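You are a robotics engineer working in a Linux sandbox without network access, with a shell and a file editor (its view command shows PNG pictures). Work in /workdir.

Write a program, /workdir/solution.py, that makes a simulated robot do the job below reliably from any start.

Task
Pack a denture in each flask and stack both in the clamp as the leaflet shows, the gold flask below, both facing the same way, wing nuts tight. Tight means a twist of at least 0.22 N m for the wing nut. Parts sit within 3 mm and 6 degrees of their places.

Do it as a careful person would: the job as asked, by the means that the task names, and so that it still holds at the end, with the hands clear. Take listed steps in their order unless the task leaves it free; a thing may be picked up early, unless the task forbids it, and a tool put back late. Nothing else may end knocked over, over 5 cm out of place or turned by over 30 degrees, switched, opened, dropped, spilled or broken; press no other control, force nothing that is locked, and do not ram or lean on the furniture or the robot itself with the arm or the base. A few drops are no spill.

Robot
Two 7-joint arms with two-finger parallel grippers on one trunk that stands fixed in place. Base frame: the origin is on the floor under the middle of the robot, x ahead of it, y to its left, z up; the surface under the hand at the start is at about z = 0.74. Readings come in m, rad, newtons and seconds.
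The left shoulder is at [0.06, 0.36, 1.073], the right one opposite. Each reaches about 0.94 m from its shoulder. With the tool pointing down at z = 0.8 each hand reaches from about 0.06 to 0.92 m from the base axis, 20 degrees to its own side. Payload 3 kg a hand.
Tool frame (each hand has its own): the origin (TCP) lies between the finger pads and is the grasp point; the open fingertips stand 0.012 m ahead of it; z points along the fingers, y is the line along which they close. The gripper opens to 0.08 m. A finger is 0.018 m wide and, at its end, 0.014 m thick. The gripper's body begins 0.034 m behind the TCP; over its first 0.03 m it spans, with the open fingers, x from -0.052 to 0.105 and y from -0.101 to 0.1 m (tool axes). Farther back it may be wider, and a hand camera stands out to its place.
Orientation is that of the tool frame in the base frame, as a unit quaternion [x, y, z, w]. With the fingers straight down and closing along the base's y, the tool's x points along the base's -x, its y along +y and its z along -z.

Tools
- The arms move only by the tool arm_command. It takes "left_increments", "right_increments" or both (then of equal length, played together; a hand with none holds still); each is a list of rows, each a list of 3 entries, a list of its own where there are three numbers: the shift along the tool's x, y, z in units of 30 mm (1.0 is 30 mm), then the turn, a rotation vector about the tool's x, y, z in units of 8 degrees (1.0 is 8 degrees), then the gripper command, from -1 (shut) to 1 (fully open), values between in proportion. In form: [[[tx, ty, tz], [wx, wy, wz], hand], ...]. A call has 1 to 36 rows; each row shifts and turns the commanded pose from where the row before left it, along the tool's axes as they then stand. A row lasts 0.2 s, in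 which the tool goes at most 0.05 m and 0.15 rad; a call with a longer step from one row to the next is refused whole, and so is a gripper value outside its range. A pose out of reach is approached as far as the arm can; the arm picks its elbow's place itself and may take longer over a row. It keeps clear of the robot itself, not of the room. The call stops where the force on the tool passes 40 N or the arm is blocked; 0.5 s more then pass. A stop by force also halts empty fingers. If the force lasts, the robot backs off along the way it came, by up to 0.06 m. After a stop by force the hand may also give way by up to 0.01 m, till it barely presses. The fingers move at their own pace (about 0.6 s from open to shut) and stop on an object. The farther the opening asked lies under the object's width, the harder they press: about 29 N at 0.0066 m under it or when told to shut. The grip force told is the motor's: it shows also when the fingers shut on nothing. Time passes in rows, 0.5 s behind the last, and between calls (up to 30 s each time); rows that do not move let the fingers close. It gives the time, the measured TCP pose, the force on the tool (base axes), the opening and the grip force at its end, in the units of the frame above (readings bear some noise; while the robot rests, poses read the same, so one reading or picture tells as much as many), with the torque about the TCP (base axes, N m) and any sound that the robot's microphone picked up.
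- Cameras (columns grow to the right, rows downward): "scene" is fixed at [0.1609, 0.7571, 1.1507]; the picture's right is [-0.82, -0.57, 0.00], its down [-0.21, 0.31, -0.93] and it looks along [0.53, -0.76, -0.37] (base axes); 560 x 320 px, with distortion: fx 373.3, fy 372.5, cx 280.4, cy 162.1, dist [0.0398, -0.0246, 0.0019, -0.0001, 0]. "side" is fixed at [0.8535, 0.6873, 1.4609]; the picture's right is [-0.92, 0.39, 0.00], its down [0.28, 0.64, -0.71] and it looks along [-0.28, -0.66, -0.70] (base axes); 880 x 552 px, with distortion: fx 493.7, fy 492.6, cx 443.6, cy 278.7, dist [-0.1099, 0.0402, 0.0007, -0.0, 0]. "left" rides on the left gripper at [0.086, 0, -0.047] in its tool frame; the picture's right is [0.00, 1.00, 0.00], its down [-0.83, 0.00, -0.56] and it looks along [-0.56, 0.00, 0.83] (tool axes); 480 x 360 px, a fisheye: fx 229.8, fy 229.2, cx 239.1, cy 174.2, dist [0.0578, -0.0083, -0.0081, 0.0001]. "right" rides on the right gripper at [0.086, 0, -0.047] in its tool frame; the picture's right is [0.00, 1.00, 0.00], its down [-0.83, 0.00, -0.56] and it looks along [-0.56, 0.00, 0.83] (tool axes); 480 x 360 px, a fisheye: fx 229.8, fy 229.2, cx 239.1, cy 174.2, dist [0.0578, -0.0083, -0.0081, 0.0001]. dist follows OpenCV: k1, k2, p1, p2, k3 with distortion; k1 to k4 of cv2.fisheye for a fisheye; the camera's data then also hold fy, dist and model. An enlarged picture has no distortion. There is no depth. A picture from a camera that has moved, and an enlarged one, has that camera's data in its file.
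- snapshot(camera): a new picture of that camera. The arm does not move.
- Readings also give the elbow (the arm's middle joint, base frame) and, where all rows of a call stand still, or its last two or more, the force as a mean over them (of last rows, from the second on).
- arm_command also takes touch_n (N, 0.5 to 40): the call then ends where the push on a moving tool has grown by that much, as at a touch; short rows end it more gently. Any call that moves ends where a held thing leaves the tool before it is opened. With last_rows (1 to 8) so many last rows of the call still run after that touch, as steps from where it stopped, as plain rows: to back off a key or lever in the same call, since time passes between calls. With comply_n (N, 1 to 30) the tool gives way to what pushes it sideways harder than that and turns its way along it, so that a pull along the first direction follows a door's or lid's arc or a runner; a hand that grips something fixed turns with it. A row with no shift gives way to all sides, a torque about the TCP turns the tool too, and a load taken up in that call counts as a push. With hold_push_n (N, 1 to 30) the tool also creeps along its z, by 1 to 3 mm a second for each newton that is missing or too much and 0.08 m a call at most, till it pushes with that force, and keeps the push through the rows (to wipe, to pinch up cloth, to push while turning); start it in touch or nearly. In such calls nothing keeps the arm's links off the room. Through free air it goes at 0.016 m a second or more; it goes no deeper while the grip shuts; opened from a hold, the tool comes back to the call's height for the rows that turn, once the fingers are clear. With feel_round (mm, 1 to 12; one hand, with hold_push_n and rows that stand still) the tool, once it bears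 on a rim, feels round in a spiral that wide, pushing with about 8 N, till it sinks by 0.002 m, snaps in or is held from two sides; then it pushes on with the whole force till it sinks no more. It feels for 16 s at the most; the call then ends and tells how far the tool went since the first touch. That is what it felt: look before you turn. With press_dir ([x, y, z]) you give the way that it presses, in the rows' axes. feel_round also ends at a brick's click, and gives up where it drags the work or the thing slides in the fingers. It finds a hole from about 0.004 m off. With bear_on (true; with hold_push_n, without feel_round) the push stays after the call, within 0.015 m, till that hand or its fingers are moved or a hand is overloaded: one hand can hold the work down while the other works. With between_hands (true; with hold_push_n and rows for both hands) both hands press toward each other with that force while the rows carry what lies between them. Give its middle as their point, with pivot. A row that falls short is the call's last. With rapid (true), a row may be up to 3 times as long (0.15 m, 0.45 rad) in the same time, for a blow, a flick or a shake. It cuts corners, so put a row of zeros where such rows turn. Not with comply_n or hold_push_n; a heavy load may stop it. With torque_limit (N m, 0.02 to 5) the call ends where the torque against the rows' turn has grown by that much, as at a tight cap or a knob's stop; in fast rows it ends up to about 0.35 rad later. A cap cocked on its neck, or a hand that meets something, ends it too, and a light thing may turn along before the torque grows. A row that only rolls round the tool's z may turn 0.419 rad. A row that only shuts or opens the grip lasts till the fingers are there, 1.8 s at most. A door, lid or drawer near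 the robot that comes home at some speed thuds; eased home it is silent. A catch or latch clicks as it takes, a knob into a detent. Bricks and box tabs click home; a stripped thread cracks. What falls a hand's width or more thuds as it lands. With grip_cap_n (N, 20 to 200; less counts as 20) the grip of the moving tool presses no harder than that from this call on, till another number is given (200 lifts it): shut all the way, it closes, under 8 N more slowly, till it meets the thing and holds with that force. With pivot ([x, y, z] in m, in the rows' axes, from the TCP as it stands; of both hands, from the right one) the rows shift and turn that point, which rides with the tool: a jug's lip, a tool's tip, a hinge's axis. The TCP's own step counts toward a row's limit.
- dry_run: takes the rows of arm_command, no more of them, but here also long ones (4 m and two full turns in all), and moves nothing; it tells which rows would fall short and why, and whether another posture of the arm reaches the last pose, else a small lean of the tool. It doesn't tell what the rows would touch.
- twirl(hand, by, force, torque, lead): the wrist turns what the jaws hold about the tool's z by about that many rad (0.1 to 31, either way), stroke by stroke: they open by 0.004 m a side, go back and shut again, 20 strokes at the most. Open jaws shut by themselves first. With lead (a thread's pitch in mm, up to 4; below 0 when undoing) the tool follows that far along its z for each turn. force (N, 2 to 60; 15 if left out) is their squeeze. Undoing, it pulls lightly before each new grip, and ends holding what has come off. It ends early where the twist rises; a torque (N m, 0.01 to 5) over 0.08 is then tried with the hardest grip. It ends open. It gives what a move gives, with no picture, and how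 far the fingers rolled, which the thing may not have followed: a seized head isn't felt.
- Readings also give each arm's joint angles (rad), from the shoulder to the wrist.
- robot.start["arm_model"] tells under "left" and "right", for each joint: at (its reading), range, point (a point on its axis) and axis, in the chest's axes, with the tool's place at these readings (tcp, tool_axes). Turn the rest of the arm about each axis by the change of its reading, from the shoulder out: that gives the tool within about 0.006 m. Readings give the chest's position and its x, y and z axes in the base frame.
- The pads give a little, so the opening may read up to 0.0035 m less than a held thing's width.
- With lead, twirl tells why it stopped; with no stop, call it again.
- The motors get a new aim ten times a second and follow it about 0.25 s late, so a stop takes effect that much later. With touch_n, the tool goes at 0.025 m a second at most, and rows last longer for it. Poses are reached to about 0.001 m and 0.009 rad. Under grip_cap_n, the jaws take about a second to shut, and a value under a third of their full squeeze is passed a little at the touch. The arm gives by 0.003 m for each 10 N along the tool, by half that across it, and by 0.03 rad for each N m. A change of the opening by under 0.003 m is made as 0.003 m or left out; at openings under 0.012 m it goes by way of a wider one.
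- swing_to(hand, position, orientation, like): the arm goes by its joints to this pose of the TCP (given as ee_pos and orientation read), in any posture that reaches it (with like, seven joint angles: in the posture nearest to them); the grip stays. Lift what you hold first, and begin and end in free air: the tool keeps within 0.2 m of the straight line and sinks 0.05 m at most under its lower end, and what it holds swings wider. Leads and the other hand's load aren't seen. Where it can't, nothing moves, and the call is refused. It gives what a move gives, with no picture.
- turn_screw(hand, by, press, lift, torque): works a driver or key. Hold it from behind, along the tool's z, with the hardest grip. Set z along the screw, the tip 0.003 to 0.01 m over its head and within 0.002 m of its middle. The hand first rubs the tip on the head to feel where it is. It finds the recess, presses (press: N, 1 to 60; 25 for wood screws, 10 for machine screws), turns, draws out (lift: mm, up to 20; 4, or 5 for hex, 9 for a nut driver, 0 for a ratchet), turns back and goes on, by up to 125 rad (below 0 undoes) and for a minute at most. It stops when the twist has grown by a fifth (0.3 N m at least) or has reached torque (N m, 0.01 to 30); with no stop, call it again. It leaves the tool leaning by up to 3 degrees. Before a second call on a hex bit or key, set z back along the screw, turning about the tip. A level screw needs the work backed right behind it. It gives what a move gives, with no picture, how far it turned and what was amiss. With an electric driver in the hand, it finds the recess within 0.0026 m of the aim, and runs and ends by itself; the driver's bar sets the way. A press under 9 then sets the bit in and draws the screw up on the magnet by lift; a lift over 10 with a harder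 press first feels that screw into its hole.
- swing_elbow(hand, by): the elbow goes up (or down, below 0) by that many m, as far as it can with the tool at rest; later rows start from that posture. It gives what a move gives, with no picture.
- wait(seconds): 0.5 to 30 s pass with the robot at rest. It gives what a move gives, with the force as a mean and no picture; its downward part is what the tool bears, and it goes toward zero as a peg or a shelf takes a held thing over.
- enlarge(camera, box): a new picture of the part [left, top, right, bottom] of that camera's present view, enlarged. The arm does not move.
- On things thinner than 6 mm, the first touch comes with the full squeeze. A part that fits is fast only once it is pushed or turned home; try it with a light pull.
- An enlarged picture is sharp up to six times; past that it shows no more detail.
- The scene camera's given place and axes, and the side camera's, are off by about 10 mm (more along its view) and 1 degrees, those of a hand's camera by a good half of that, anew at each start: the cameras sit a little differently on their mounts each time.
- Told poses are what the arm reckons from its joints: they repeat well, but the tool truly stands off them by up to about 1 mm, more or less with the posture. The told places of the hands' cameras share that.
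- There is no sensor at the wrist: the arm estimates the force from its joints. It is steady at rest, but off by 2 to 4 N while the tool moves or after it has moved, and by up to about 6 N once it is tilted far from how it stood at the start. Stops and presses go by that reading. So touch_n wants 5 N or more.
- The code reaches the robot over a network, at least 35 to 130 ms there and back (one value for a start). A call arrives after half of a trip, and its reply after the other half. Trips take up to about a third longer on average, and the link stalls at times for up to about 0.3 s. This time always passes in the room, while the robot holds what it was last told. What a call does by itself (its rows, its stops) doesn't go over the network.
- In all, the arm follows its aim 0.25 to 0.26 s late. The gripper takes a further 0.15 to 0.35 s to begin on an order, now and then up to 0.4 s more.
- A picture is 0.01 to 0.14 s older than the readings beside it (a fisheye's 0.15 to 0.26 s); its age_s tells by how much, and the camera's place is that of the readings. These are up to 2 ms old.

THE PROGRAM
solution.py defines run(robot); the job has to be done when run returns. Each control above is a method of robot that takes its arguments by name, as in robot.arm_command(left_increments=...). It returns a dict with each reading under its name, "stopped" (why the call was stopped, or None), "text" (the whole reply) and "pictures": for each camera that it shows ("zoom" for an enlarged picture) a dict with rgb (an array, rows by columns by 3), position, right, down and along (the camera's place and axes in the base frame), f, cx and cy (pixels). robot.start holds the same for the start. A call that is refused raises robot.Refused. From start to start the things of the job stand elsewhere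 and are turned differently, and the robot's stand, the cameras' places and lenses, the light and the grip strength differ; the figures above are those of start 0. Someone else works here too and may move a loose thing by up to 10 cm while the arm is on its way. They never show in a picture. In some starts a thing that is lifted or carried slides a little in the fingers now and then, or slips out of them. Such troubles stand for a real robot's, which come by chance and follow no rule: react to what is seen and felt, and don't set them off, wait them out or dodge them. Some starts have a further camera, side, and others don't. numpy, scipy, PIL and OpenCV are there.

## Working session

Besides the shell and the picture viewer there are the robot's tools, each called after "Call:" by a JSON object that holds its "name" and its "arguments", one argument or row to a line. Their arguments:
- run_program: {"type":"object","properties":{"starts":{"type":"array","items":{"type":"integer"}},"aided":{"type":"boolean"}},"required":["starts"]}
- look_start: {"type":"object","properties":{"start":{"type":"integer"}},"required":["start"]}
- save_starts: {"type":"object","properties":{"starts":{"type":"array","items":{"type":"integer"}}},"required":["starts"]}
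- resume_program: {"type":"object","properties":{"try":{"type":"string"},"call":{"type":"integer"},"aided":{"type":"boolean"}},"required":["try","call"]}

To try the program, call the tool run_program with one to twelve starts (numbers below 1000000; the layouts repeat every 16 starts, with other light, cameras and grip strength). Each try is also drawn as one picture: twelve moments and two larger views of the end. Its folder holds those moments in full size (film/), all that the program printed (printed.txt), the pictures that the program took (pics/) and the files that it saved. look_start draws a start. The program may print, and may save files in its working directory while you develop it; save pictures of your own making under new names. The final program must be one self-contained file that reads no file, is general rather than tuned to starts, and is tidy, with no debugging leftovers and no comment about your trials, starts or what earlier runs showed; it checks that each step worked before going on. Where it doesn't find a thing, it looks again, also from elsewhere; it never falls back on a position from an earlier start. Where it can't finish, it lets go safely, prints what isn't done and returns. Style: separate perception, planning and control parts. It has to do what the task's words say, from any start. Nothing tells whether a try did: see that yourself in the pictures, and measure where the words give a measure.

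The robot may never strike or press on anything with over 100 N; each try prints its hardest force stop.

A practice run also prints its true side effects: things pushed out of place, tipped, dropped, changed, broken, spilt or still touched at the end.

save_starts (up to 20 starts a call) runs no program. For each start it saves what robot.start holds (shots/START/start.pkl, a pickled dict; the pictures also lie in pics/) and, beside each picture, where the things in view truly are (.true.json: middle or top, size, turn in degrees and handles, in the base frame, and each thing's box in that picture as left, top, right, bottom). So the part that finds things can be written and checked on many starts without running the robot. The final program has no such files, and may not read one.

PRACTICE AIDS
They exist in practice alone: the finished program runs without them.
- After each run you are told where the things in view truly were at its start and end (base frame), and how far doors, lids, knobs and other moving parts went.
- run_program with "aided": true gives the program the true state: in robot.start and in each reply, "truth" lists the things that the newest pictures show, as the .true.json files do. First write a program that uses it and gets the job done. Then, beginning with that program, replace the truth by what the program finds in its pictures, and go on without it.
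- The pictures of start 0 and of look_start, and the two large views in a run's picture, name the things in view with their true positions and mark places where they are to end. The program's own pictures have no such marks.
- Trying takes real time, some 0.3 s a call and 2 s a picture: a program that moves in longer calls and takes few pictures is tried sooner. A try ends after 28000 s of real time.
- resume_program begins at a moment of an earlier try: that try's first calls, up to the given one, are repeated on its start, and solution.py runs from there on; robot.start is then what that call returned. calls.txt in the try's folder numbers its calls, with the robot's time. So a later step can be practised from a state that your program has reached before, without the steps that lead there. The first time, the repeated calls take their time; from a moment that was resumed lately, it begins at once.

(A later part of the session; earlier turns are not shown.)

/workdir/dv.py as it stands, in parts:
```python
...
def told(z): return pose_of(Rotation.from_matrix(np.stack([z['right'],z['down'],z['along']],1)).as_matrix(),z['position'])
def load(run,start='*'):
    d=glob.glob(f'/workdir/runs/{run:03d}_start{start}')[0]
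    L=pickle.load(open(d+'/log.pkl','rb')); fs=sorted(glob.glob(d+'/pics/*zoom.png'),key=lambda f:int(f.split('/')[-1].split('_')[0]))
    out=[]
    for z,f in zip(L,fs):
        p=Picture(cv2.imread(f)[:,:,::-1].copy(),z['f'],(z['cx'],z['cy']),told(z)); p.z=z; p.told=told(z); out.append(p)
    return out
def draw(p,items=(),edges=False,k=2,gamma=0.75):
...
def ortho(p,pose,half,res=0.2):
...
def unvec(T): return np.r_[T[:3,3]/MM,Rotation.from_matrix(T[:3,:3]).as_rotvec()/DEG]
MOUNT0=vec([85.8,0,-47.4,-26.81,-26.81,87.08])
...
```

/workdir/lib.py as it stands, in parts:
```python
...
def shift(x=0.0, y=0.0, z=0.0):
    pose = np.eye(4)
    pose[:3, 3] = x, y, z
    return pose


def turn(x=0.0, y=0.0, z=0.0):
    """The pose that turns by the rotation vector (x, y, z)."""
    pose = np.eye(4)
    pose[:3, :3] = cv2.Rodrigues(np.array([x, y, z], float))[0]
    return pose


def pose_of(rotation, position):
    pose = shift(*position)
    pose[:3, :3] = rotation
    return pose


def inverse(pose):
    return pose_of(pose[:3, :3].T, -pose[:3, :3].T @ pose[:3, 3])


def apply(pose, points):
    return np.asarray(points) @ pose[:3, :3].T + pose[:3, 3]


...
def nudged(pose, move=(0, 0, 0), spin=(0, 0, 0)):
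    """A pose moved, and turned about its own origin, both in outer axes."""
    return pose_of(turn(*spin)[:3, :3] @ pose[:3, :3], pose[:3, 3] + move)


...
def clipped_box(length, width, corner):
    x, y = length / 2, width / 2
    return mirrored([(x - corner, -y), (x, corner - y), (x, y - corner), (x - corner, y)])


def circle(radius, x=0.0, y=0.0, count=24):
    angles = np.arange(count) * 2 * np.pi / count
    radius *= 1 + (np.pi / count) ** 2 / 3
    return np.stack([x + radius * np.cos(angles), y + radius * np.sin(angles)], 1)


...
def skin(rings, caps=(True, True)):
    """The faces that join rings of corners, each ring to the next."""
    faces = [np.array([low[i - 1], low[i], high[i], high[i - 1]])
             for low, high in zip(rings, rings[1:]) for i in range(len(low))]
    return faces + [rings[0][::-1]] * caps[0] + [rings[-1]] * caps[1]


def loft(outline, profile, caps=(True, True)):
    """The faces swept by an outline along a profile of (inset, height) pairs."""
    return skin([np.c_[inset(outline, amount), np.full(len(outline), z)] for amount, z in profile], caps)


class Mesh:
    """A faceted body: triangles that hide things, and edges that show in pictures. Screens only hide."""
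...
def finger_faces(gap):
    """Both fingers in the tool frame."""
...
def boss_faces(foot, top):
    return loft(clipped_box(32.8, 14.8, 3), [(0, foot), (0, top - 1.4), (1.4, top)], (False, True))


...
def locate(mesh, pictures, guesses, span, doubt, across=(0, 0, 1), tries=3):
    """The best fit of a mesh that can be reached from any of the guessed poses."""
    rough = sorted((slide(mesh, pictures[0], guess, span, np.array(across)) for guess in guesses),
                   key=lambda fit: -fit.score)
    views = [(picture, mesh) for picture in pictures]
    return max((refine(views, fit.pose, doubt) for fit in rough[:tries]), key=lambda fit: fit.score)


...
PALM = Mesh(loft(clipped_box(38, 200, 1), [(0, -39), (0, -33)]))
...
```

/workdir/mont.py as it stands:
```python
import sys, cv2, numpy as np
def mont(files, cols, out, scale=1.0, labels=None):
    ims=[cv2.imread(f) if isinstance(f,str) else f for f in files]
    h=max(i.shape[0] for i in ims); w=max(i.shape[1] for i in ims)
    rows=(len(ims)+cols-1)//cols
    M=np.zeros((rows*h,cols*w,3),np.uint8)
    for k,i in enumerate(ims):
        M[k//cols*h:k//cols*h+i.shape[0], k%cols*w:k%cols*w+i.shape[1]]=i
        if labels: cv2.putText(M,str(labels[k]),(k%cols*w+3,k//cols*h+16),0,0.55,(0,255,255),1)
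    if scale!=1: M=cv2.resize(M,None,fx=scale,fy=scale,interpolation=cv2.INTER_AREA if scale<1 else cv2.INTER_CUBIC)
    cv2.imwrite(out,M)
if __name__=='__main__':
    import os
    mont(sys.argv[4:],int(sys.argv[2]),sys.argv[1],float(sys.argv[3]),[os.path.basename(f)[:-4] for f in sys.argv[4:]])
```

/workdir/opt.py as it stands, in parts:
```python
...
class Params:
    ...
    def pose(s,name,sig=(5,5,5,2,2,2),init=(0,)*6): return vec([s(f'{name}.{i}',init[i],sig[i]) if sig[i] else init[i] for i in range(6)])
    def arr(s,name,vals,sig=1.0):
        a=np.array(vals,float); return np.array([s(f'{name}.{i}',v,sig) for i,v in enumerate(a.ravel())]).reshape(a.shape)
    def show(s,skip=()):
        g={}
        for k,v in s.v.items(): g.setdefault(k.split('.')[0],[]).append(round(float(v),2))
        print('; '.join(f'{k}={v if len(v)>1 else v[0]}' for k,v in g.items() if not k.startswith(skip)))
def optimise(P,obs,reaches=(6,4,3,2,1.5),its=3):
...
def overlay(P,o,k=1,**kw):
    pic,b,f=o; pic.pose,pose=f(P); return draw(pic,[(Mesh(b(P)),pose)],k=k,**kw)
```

Call:
{"name": "run_program", "arguments": {
  "starts": [13]
}}

```text
start 13: the program ran to its end; ended at 51 s after 85 calls; force stops 0; side effects: none; picture: runs/010_start13/film.png
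truly, at the start (base frame, m): flask clamp middle [0.651, 0.022, 0.843], turned -92.0 degrees; gold flask bottom middle [0.537, 0.201, 0.756], turned -99.0 degrees; knock-out disc middle [0.84, 0.316, 0.747], turned 51.0 degrees; plaster mould middle [0.523, 0.341, 0.754], turned 112.0 degrees; upper denture middle [0.798, 0.156, 0.748], turned -82.0 degrees; gold flask top middle [0.711, 0.173, 0.758], turned -89.0 degrees; gold flask lid middle [0.7, 0.299, 0.749], turned 116.0 degrees; silver flask bottom middle [0.511, -0.171, 0.756], turned 139.0 degrees; knock-out disc middle [0.843, -0.273, 0.747], turned 75.0 degrees; plaster mould middle [0.556, -0.319, 0.754], turned 97.0 degrees; upper denture middle [0.809, -0.175, 0.748], turned 141.0 degrees; silver flask top middle [0.692, -0.155, 0.758], turned -119.0 degrees; silver flask lid middle [0.672, -0.363, 0.749], turned -107.0 degrees; pressure bar middle [0.747, 0.015, 0.746], turned -90.0 degrees; red spring middle [0.855, 0.081, 0.761], turned -90.0 degrees; thick washer middle [0.793, 0.081, 0.751], turned 81.0 degrees
truly, at the end (base frame, m): flask clamp middle [0.651, 0.022, 0.843], turned -92.0 degrees; gold flask bottom middle [0.537, 0.201, 0.756], turned -99.0 degrees; knock-out disc middle [0.84, 0.316, 0.747], turned 51.0 degrees; plaster mould middle [0.523, 0.341, 0.754], turned 112.0 degrees; upper denture middle [0.798, 0.156, 0.748], turned -82.0 degrees; gold flask top middle [0.711, 0.173, 0.758], turned -89.0 degrees; gold flask lid middle [0.7, 0.299, 0.749], turned 116.0 degrees; silver flask bottom middle [0.511, -0.171, 0.756], turned 139.0 degrees; knock-out disc middle [0.843, -0.273, 0.747], turned 75.0 degrees; plaster mould middle [0.556, -0.319, 0.754], turned 97.0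 degrees; upper denture middle [0.809, -0.175, 0.748], turned 141.0 degrees; silver flask top middle [0.692, -0.155, 0.758], turned -119.0 degrees; silver flask lid middle [0.672, -0.363, 0.749], turned -107.0 degrees; pressure bar middle [0.747, 0.015, 0.746], turned -90.0 degrees; red spring middle [0.855, 0.081, 0.761], turned -90.0 degrees; thick washer middle [0.793, 0.081, 0.751], turned 81.0 degrees
[ 0.0002 -0.0006 -0.0004] [0.5025 0.0823 0.9991]
[-0.0005  0.0004  0.0003] [0.4366 0.0462 0.8734]
[ 0.0006  0.0008 -0.    ] [4.277e-01 8.000e-04 8.464e-01]
[-0.0007 -0.0005 -0.0001] [ 0.4281 -0.0477  0.8753]
[ 0.0003 -0.0002 -0.0002] [ 0.5008 -0.0533  1.0009]
[-0.0004  0.0001 -0.0001] [0.6276 0.0201 0.9968]
[-0.0443  0.0324  0.0012] [ 0.7133 -0.0451  0.9926]
[ 0.0003 -0.001  -0.0006] [0.7579 0.1065 0.9908]
[ 0.0004  0.0013 -0.0003] [0.6504 0.153  1.0072]
[ 0.0004 -0.0002 -0.0002] [0.7689 0.3092 0.9787]
[-0.0008  0.0002  0.0007] [0.8475 0.3273 0.8788]
[0, 0, 0] [ 0.1 -0.1  0. ] [-2.  4.  0.] [-0.5  1.8  3.5] [-0.01 -0.07  0.14] 38.8
[0, 0, 0] [ 0.1 -0.1  0.2] [ 2. -6.  0.] [0.5 2.2 1.8] [-0.13  0.09 -0.01] 39.6
[0.2, 0, 0] [-0.4  0.2 -0.2] [-2.  4.  0.] [1.8 2.7 0.7] [-0.31  0.12  0.07] 40.4
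[0.2, 0, 0] [-0.  -0.1  0.1] [-2.  4.  0.] [1.8 2.8 0.7] [-0.32  0.13  0.08] 41.3
[0.5, 0, 0] [0.1 0.3 0.1] [ 2. -4.  0.] [1.1 0.6 1.5] [ 0.    0.12 -0.01] 42.1
[-0.5, 0, 0] [ 0.5  0.  -0.1] [ 2. -4.  0.] [1.2 0.7 1.5] [-0.02  0.12 -0.01] 42.9
[0, 0.3, 0] [-0.2 -0.2 -0.1] [-2.  4.  0.] [-0.1  0.5  2.3] [ 0.02 -0.02  0.15] 43.6
[0, 1, 0] [-0.3 -0.2  0.2] [-2.  4.  0.] [ 0.1 -0.4  2.4] [-0.1   0.05  0.29] 44.5
[0, -1, 0] [ 0.3 -0.1 -0.1] [ 2. -6.  0.] [-0.2  0.7  1.1] [-0.14  0.01  0.33] 45.2
[0, 0, -0.5] [0.  0.1 0.4] [ 2. -6.  0.] [-0.1  0.7  1. ] [-0.14  0.01  0.34] 46.0
[0, 0, -20] [ 0.   0.1 -0.2] [8. 8. 0.] [2.  2.  2.7] [-0.26  0.28  0.27] 46.8
[0, 0, -20] [0.3 0.  0. ] [-2.  4.  0.] [0.2 0.6 2.5] [ 0.   -0.01  0.12] 47.6
[0, 0, 0] [-0.1 -0.2  0.1] [-8. -6.  0.] [ 0.6 -0.9  1.8] [0.16 0.11 0.16] 48.4
[0, 0, 20] [-0.4 -0.1 -0.6] [6. 4. 0.] [0.1 1.  1.2] [0.02 0.01 0.13] 49.2
[3, 3, 0] [-0.1  0.3  0.5] [-4. -2.  0.] [ 0.1 -0.1  0.2] [-0.03 -0.05  0.15] 50.0
[0, 0, -10] [-0.2 -0.1 -0.6] [6. 0. 0.] [0.2 0.4 3.9] [-0.12  0.14  0.18] 50.8
```

```bash
cd /workdir
cat > t2.py <<'E'
from dv import *
L=load(10); print([(i,p.z['tag']) for i,p in enumerate(L)]); print(L[0].z)
ix=[0,4,5,16,2,11,15,19,32,33,13,18]
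mont([draw(L[i],k=1) for i in ix],4,'tmp/a.png',0.8,ix)
E
python t2.py
```

```text
[(0, 'nut'), (1, 'clamp'), (2, 'tipa'), (3, 'tipb'), (4, 'nut'), (5, 'nut'), (6, 'nut'), (7, 'nut'), (8, 'clamp'), (9, 'tipa'), (10, 'tipb'), (11, 'tipa'), (12, 'tipb'), (13, 'clamp'), (14, 'bar'), (15, 'spring'), (16, 'lying'), (17, 'board'), (18, 'bar'), (19, 'spring'), (20, 'lying'), (21, 'board'), (22, 'bar'), (23, 'spring'), (24, 'lying'), (25, 'board'), (26, 'washer'), (27, 'tipa'), (28, 'tipb'), (29, 'clamp'), (30, 'bar'), (31, 'washer'), (32, 'washer')]
{'position': array([0.422, 0.1  , 1.05 ]), 'right': array([ 0.102,  0.98 , -0.17 ]), 'down': array([0.858, 0.   , 0.513]), 'along': array([ 0.503, -0.198, -0.841]), 'f': 1345.0, 'cx': 438.7, 'cy': 688.1, 'age_s': 0.243, 'side': 'left', 'tag': 'nut', 'gap': 0.08, 'q': [0.436, 0.002, 0.08, 2.271, 0.234, 0.857, 0.257], 'ee': [0.5022, 0.0828, 0.9995], 'ori': [0.053, 0.995, -0.084, -0.028]}Traceback (most recent call last):
  File "/workdir/t2.py", line 4, in <module>
    mont([draw(L[i],k=1) for i in ix],4,'tmp/a.png',0.8,ix)
               ~^^^
IndexError: list index out of range
```

View /workdir/tmp/a.png

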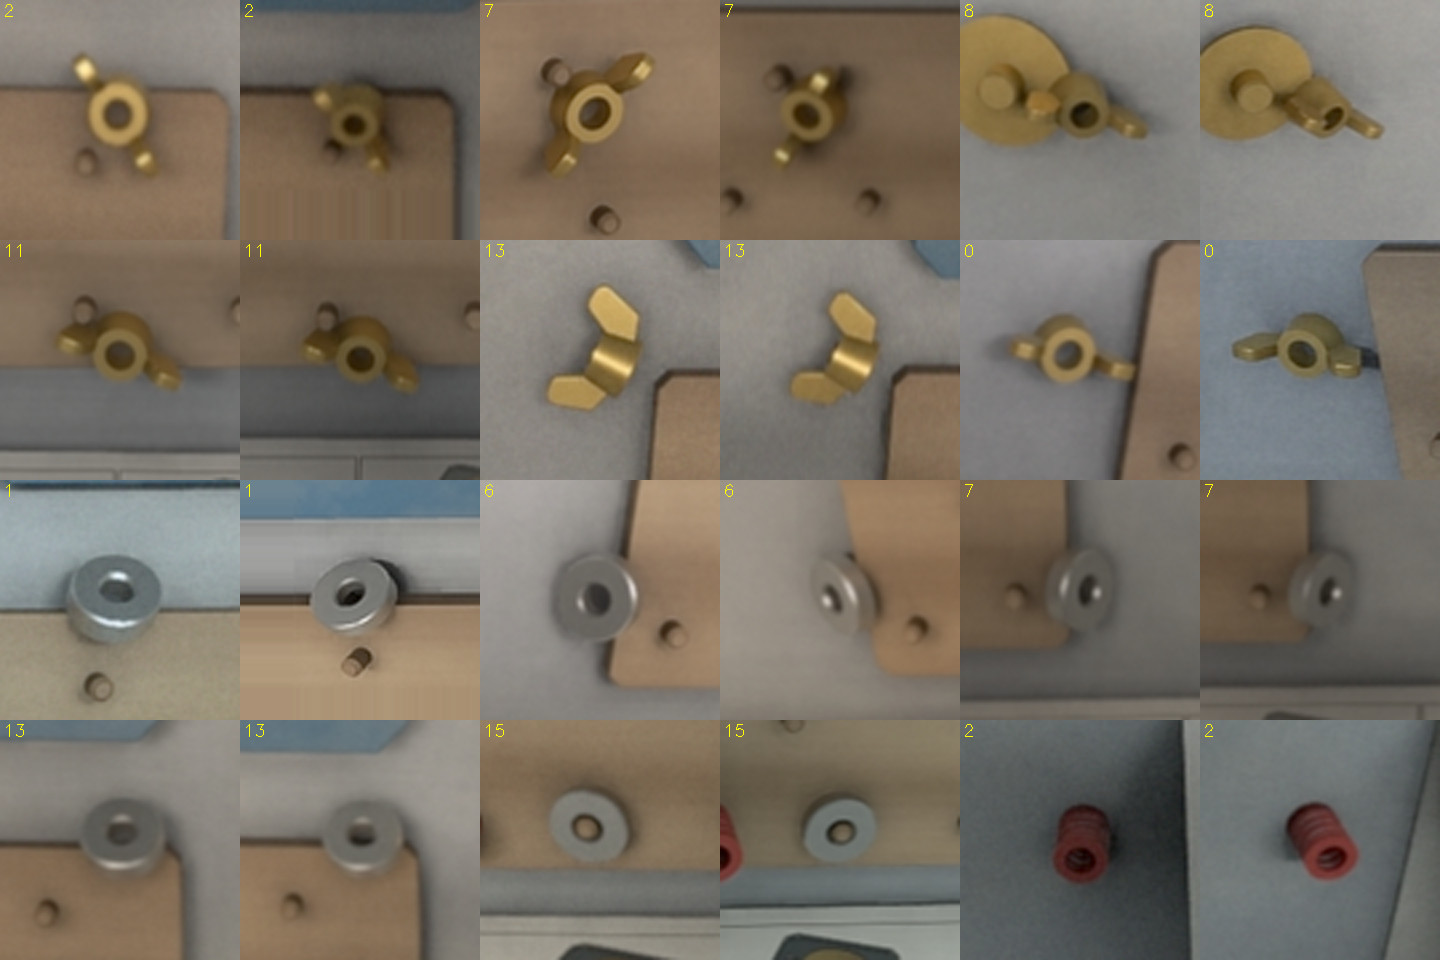

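```bash
cd /workdir && cat > t2.py <<'E'
from dv import *
L=load(10); print(L[0].z['right'].tolist(),L[0].z['position'].tolist())
ix=[0,4,5,20,2,11,15,19,32,29,13,18]
mont([draw(L[i],k=1) for i in ix],4,'tmp/a.png',0.75,ix)
E
python t2.py
```

```text
[0.1015, 0.9802, -0.1699] [0.4217, 0.1003, 1.0503]
```

View /workdir/tmp/a.png

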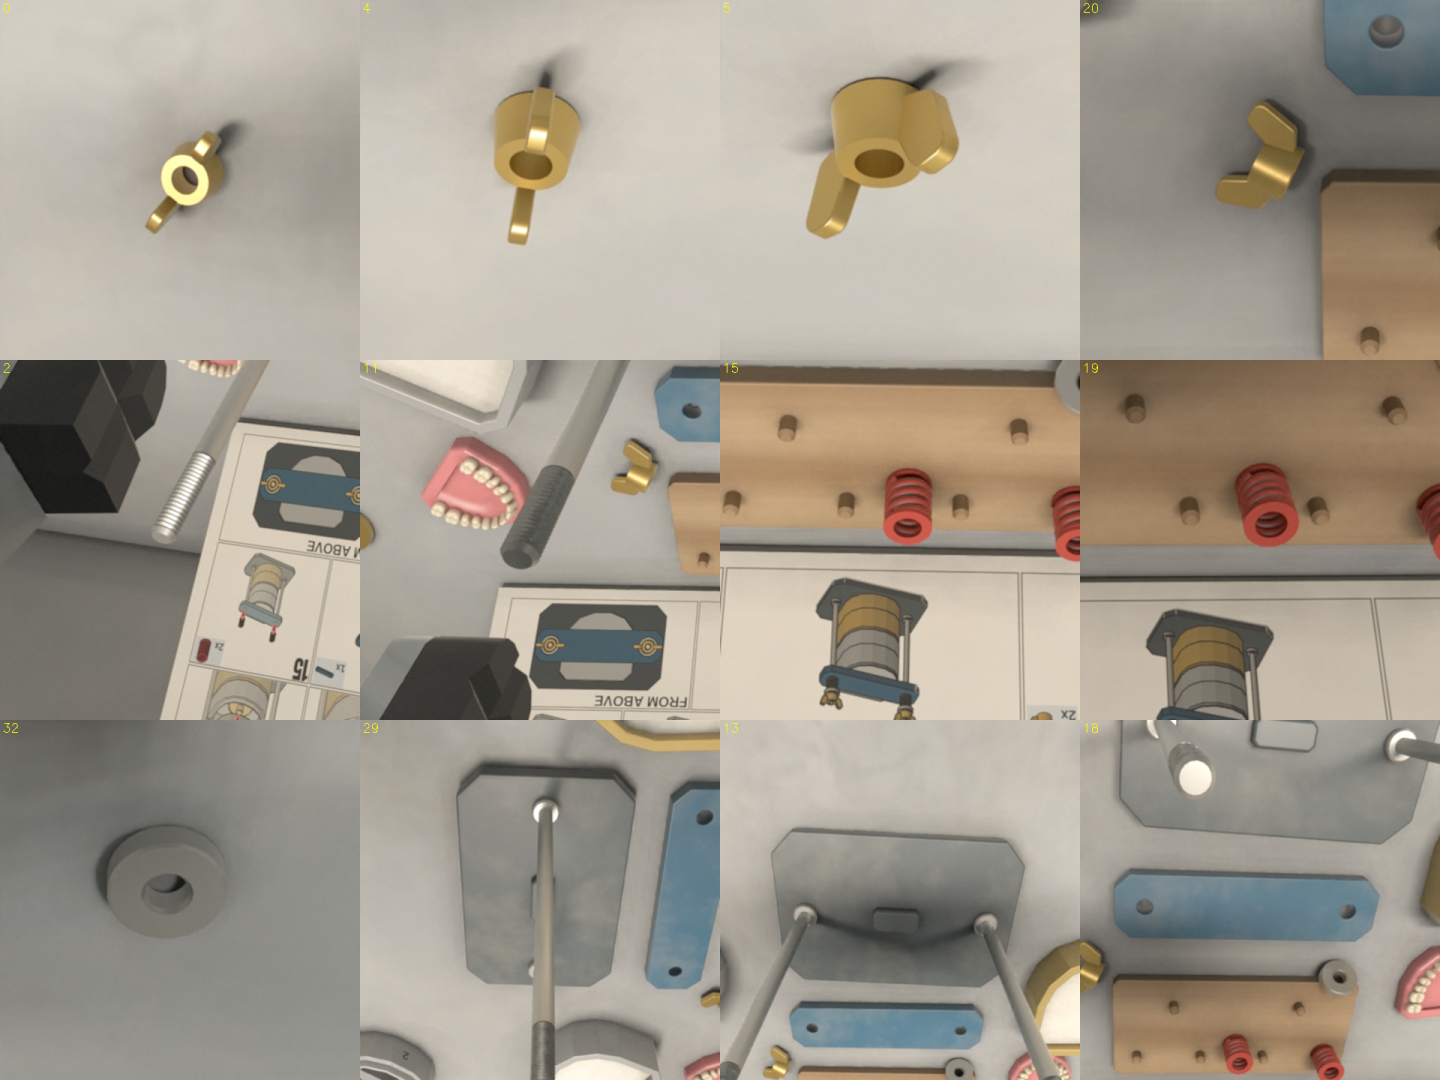

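```bash
cd /workdir && cat >> dv.py <<'E'
def calibrated(run,st):
    C=pickle.load(open('/workdir/tmp/mounts.pkl','rb')); L=load(run,st)
    for p in L:
        p.tool=pose_of((p.told@inverse(MOUNT0))[:3,:3],p.z['ee']); p.pose=p.cam=p.tool@C[st,p.z['side']]
        p.blockers=apply(p.tool,np.concatenate([PALM.triangles,Mesh(finger_faces(p.z['gap'])).triangles]))
    return L
E
cat > t2.py <<'E'
from dv import *
L=calibrated(10,13)
mont([ortho(L[20],shift(.79,-.083,.747),30,.125),ortho(L[0],shift(.487,-.002,.752),30,.125),ortho(L[21],shift(.833,.017,.75),90,.375)],3,'tmp/a.png')
E
python t2.py
```

```text
(no output)
```

View /workdir/tmp/a.png

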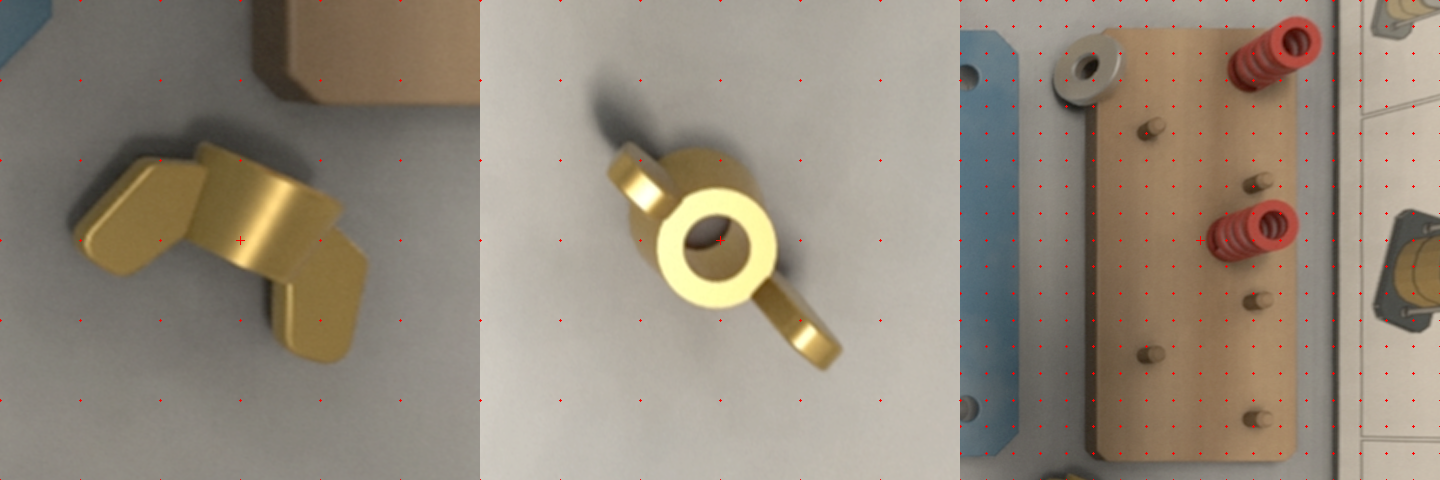

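```bash
cd /workdir && cat > fitsmall.py <<'E'
from opt import *
def nut(P):
    h=P('nh',12); r=P('nr',9.2); b=P('nb',4.1); t=P('nt',1.9)
    f=loft(circle(r),[(r-b,0),(0,0),(r-P('nr2',7.3),h),(r-b,h),(r-b,0)],(0,0))
    w=P.arr('wing',[(8.6,2.3),(15.3,4.8),(18.3,16),(17,18),(11.3,19),(7.2,11.5)])
    g=skin([np.c_[w[:,0],np.full(6,y),w[:,1]] for y in (t,-t)])
    return f+g+[a*(-1,-1,1) for a in g]
def washer(P):
    r=P('wr',11.5); b=P('wb',4.7); h=P('wh',7); c=P('wc',.6)
    return loft(circle(r),[(r-b,0),(c,0),(0,c),(0,h-c),(c,h),(r-b,h),(r-b,0)],(0,0))
def spring(P):
    r=P('sr',8.5); b=P('sb',5); h=P('sh',22,.1)
    return loft(circle(r),[(r-b,0),(0,0),(0,h),(r-b,h),(r-b,0)],(0,0))
def bar(P):
    h=P('bh',12); c=P('bc',.8); f=loft(clipped_box(P('bl',160),P('bw',40),P('bk',9)),[(0,0),(0,h-c),(c,h)])
    for s in (-1,1): f+=loft(circle(P('br',5),s*P('bs',62)),[(0,h+.01),(0,0)],(0,0))
    return f
def board(P):
    h=P('oh',10); c=P('oc',.6); f=loft(clipped_box(P('ol',162),P('ow',74),P('ok',4)),[(0,0),(0,h-c),(c,h)])
    for x,y in [(P('p0',42),P('p1',-19)),(P('p2',22),P('p3',20)),(P('p4',66),P('p3'))]:
        for s in (-1,1): f+=loft(circle(P('pr',3),s*x,y,12),[(0,h),(0,P('ph',19))],(0,1))
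    return f
def clamp(P):
    h=P('ch',12); c=P('cc',.8); f=loft(clipped_box(P('cl',164),P('cw',104),P('ck',12)),[(0,0),(0,h-c),(c,h)])
    f+=boss_faces(h,P('cb',20))
    for s in (-1,1):
        x=s*P('cs',62); t=P('ct',205.5); k=P('ctc',1)
        f+=loft(circle(P('cr',4),x,0,16),[(-P('col',3),h),(-P('col'),P('colh',15)),(0,P('colh')),(0,t-k),(k,t)],(0,1))
    return f
L=calibrated(10,13); P=Params(); obs=[]; show=[]
ly=pose_of(np.array([[.93,0,-.36],[-.36,0,-.93],[0,1,0]]),(.793,-.075,.748)); ly[:3,:3]=Rotation.from_matrix(ly[:3,:3]).as_matrix()
for n,b,base,tags,dof in [('n',nut,shift(.4865,-.003,.74)@turn(z=-42*DEG),['nut'],(1,1,.3,0,0,3)),('l',nut,ly,['lying'],(2,2,2,9,9,9)),('w',washer,shift(.895,.338,.74),['washer'],(1,1,.3,0,0,0)),('s',spring,shift(.845,.018,.75),['spring'],(1,1,.3,0,0,0)),
   ('b',bar,shift(.747,.015,.74)@turn(z=-90*DEG),['bar'],(1,1,.3,0,0,1)),('o',board,shift(.832,.0155,.74)@turn(z=-90*DEG),['board'],(1,1,.3,0,0,1)),('c',clamp,shift(.651,.022,.74)@turn(z=-92*DEG),['clamp','tipa','tipb'],(1,1,.3,0,0,1))]:
    pics=[p for p in L if p.z['tag'] in tags]; m=Mesh(b(P))
    f=locate(m,pics,[base],8*MM,[3*MM,3*MM,(.3+2*(n=='l'))*MM]+[(.001+9*(n=='l'))*DEG]*2+[3*DEG]); base=f.pose; print(n,unvec(base),f.score)
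    for p in pics:
        obs.append((p,b,lambda P,p=p,n=n,base=base,dof=dof:(nudged(p.cam,P.arr(f"v{p.z['ee']}".replace('.',''),[0,0,0],0.1)*MM)@P.pose('dX',(.3,.3,.3,.05,.05,.05)),base@P.pose('o'+n+'_',dof))))
    show+=obs[-2:] if n in 'nlc' else obs[-1:]
optimise(P,obs,(10,8,6,4,3,2,1.5)); P.show(('v',))
mont([overlay(P,o) for o in show],5,'tmp/a.png',0.7)
E
python fitsmall.py
```

```text
n [488.173  -3.319 738.702   0.      0.    -41.168] 0.5490590675474679
l [794.336 -74.97  746.127  93.425 -19.21  -20.446] 0.7356377569279441
w [895.993 337.338 739.771  -0.      0.      0.452] 0.5839437892992285
s [844.562  17.922 749.07    0.     -0.      0.014] 0.7125108444707097
b [745.632  15.762 739.051  -0.      0.    -89.956] 0.8033776230763451
o [832.024  15.628 739.525   0.     -0.    -89.982] 0.5484098928310465
c [650.634  22.187 738.625  -0.      0.    -92.024] 0.7593129926124415
rms px 0.33522593601989464
nh=12.07; nr=8.95; nb=4.28; nt=1.83; nr2=7.39; wing=[8.29, 2.65, 14.88, 5.28, 18.13, 16.69, 16.78, 18.97, 11.4, 19.92, 7.07, 12.0]; wr=11.93; wb=5.12; wh=6.96; wc=0.64; sr=8.94; sb=5.19; sh=21.99; bh=11.25; bc=0.08; bl=159.53; bw=39.62; bk=8.88; br=4.76; bs=61.88; oh=9.04; oc=-0.03; ol=163.41; ow=75.6; ok=3.87; p0=42.04; p1=-19.59; p2=22.04; p3=20.34; p4=66.03; pr=3.15; ph=16.63; ch=14.14; cc=1.03; cl=164.11; cw=103.29; ck=13.82; cb=21.66; cs=62.0; ct=205.56; ctc=1.07; cr=3.92; col=3.97; colh=18.55; dX=[0.08, -0.08, 0.07, -0.23, 0.0, -0.03]; on_=[0.13, 0.17, 0.49, -0.69]; ol_=[0.82, 0.96, -1.11, 2.2, 0.96, 2.02]; ow_=[1.36, 0.29, -0.05]; os_=[2.1, 0.03, -0.14]; ob_=[-0.1, 0.93, 0.47, -0.01]; oo_=[-0.25, 2.48, -0.1, -0.02]; oc_=[-0.12, 0.25, 0.31, 0.03]
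```

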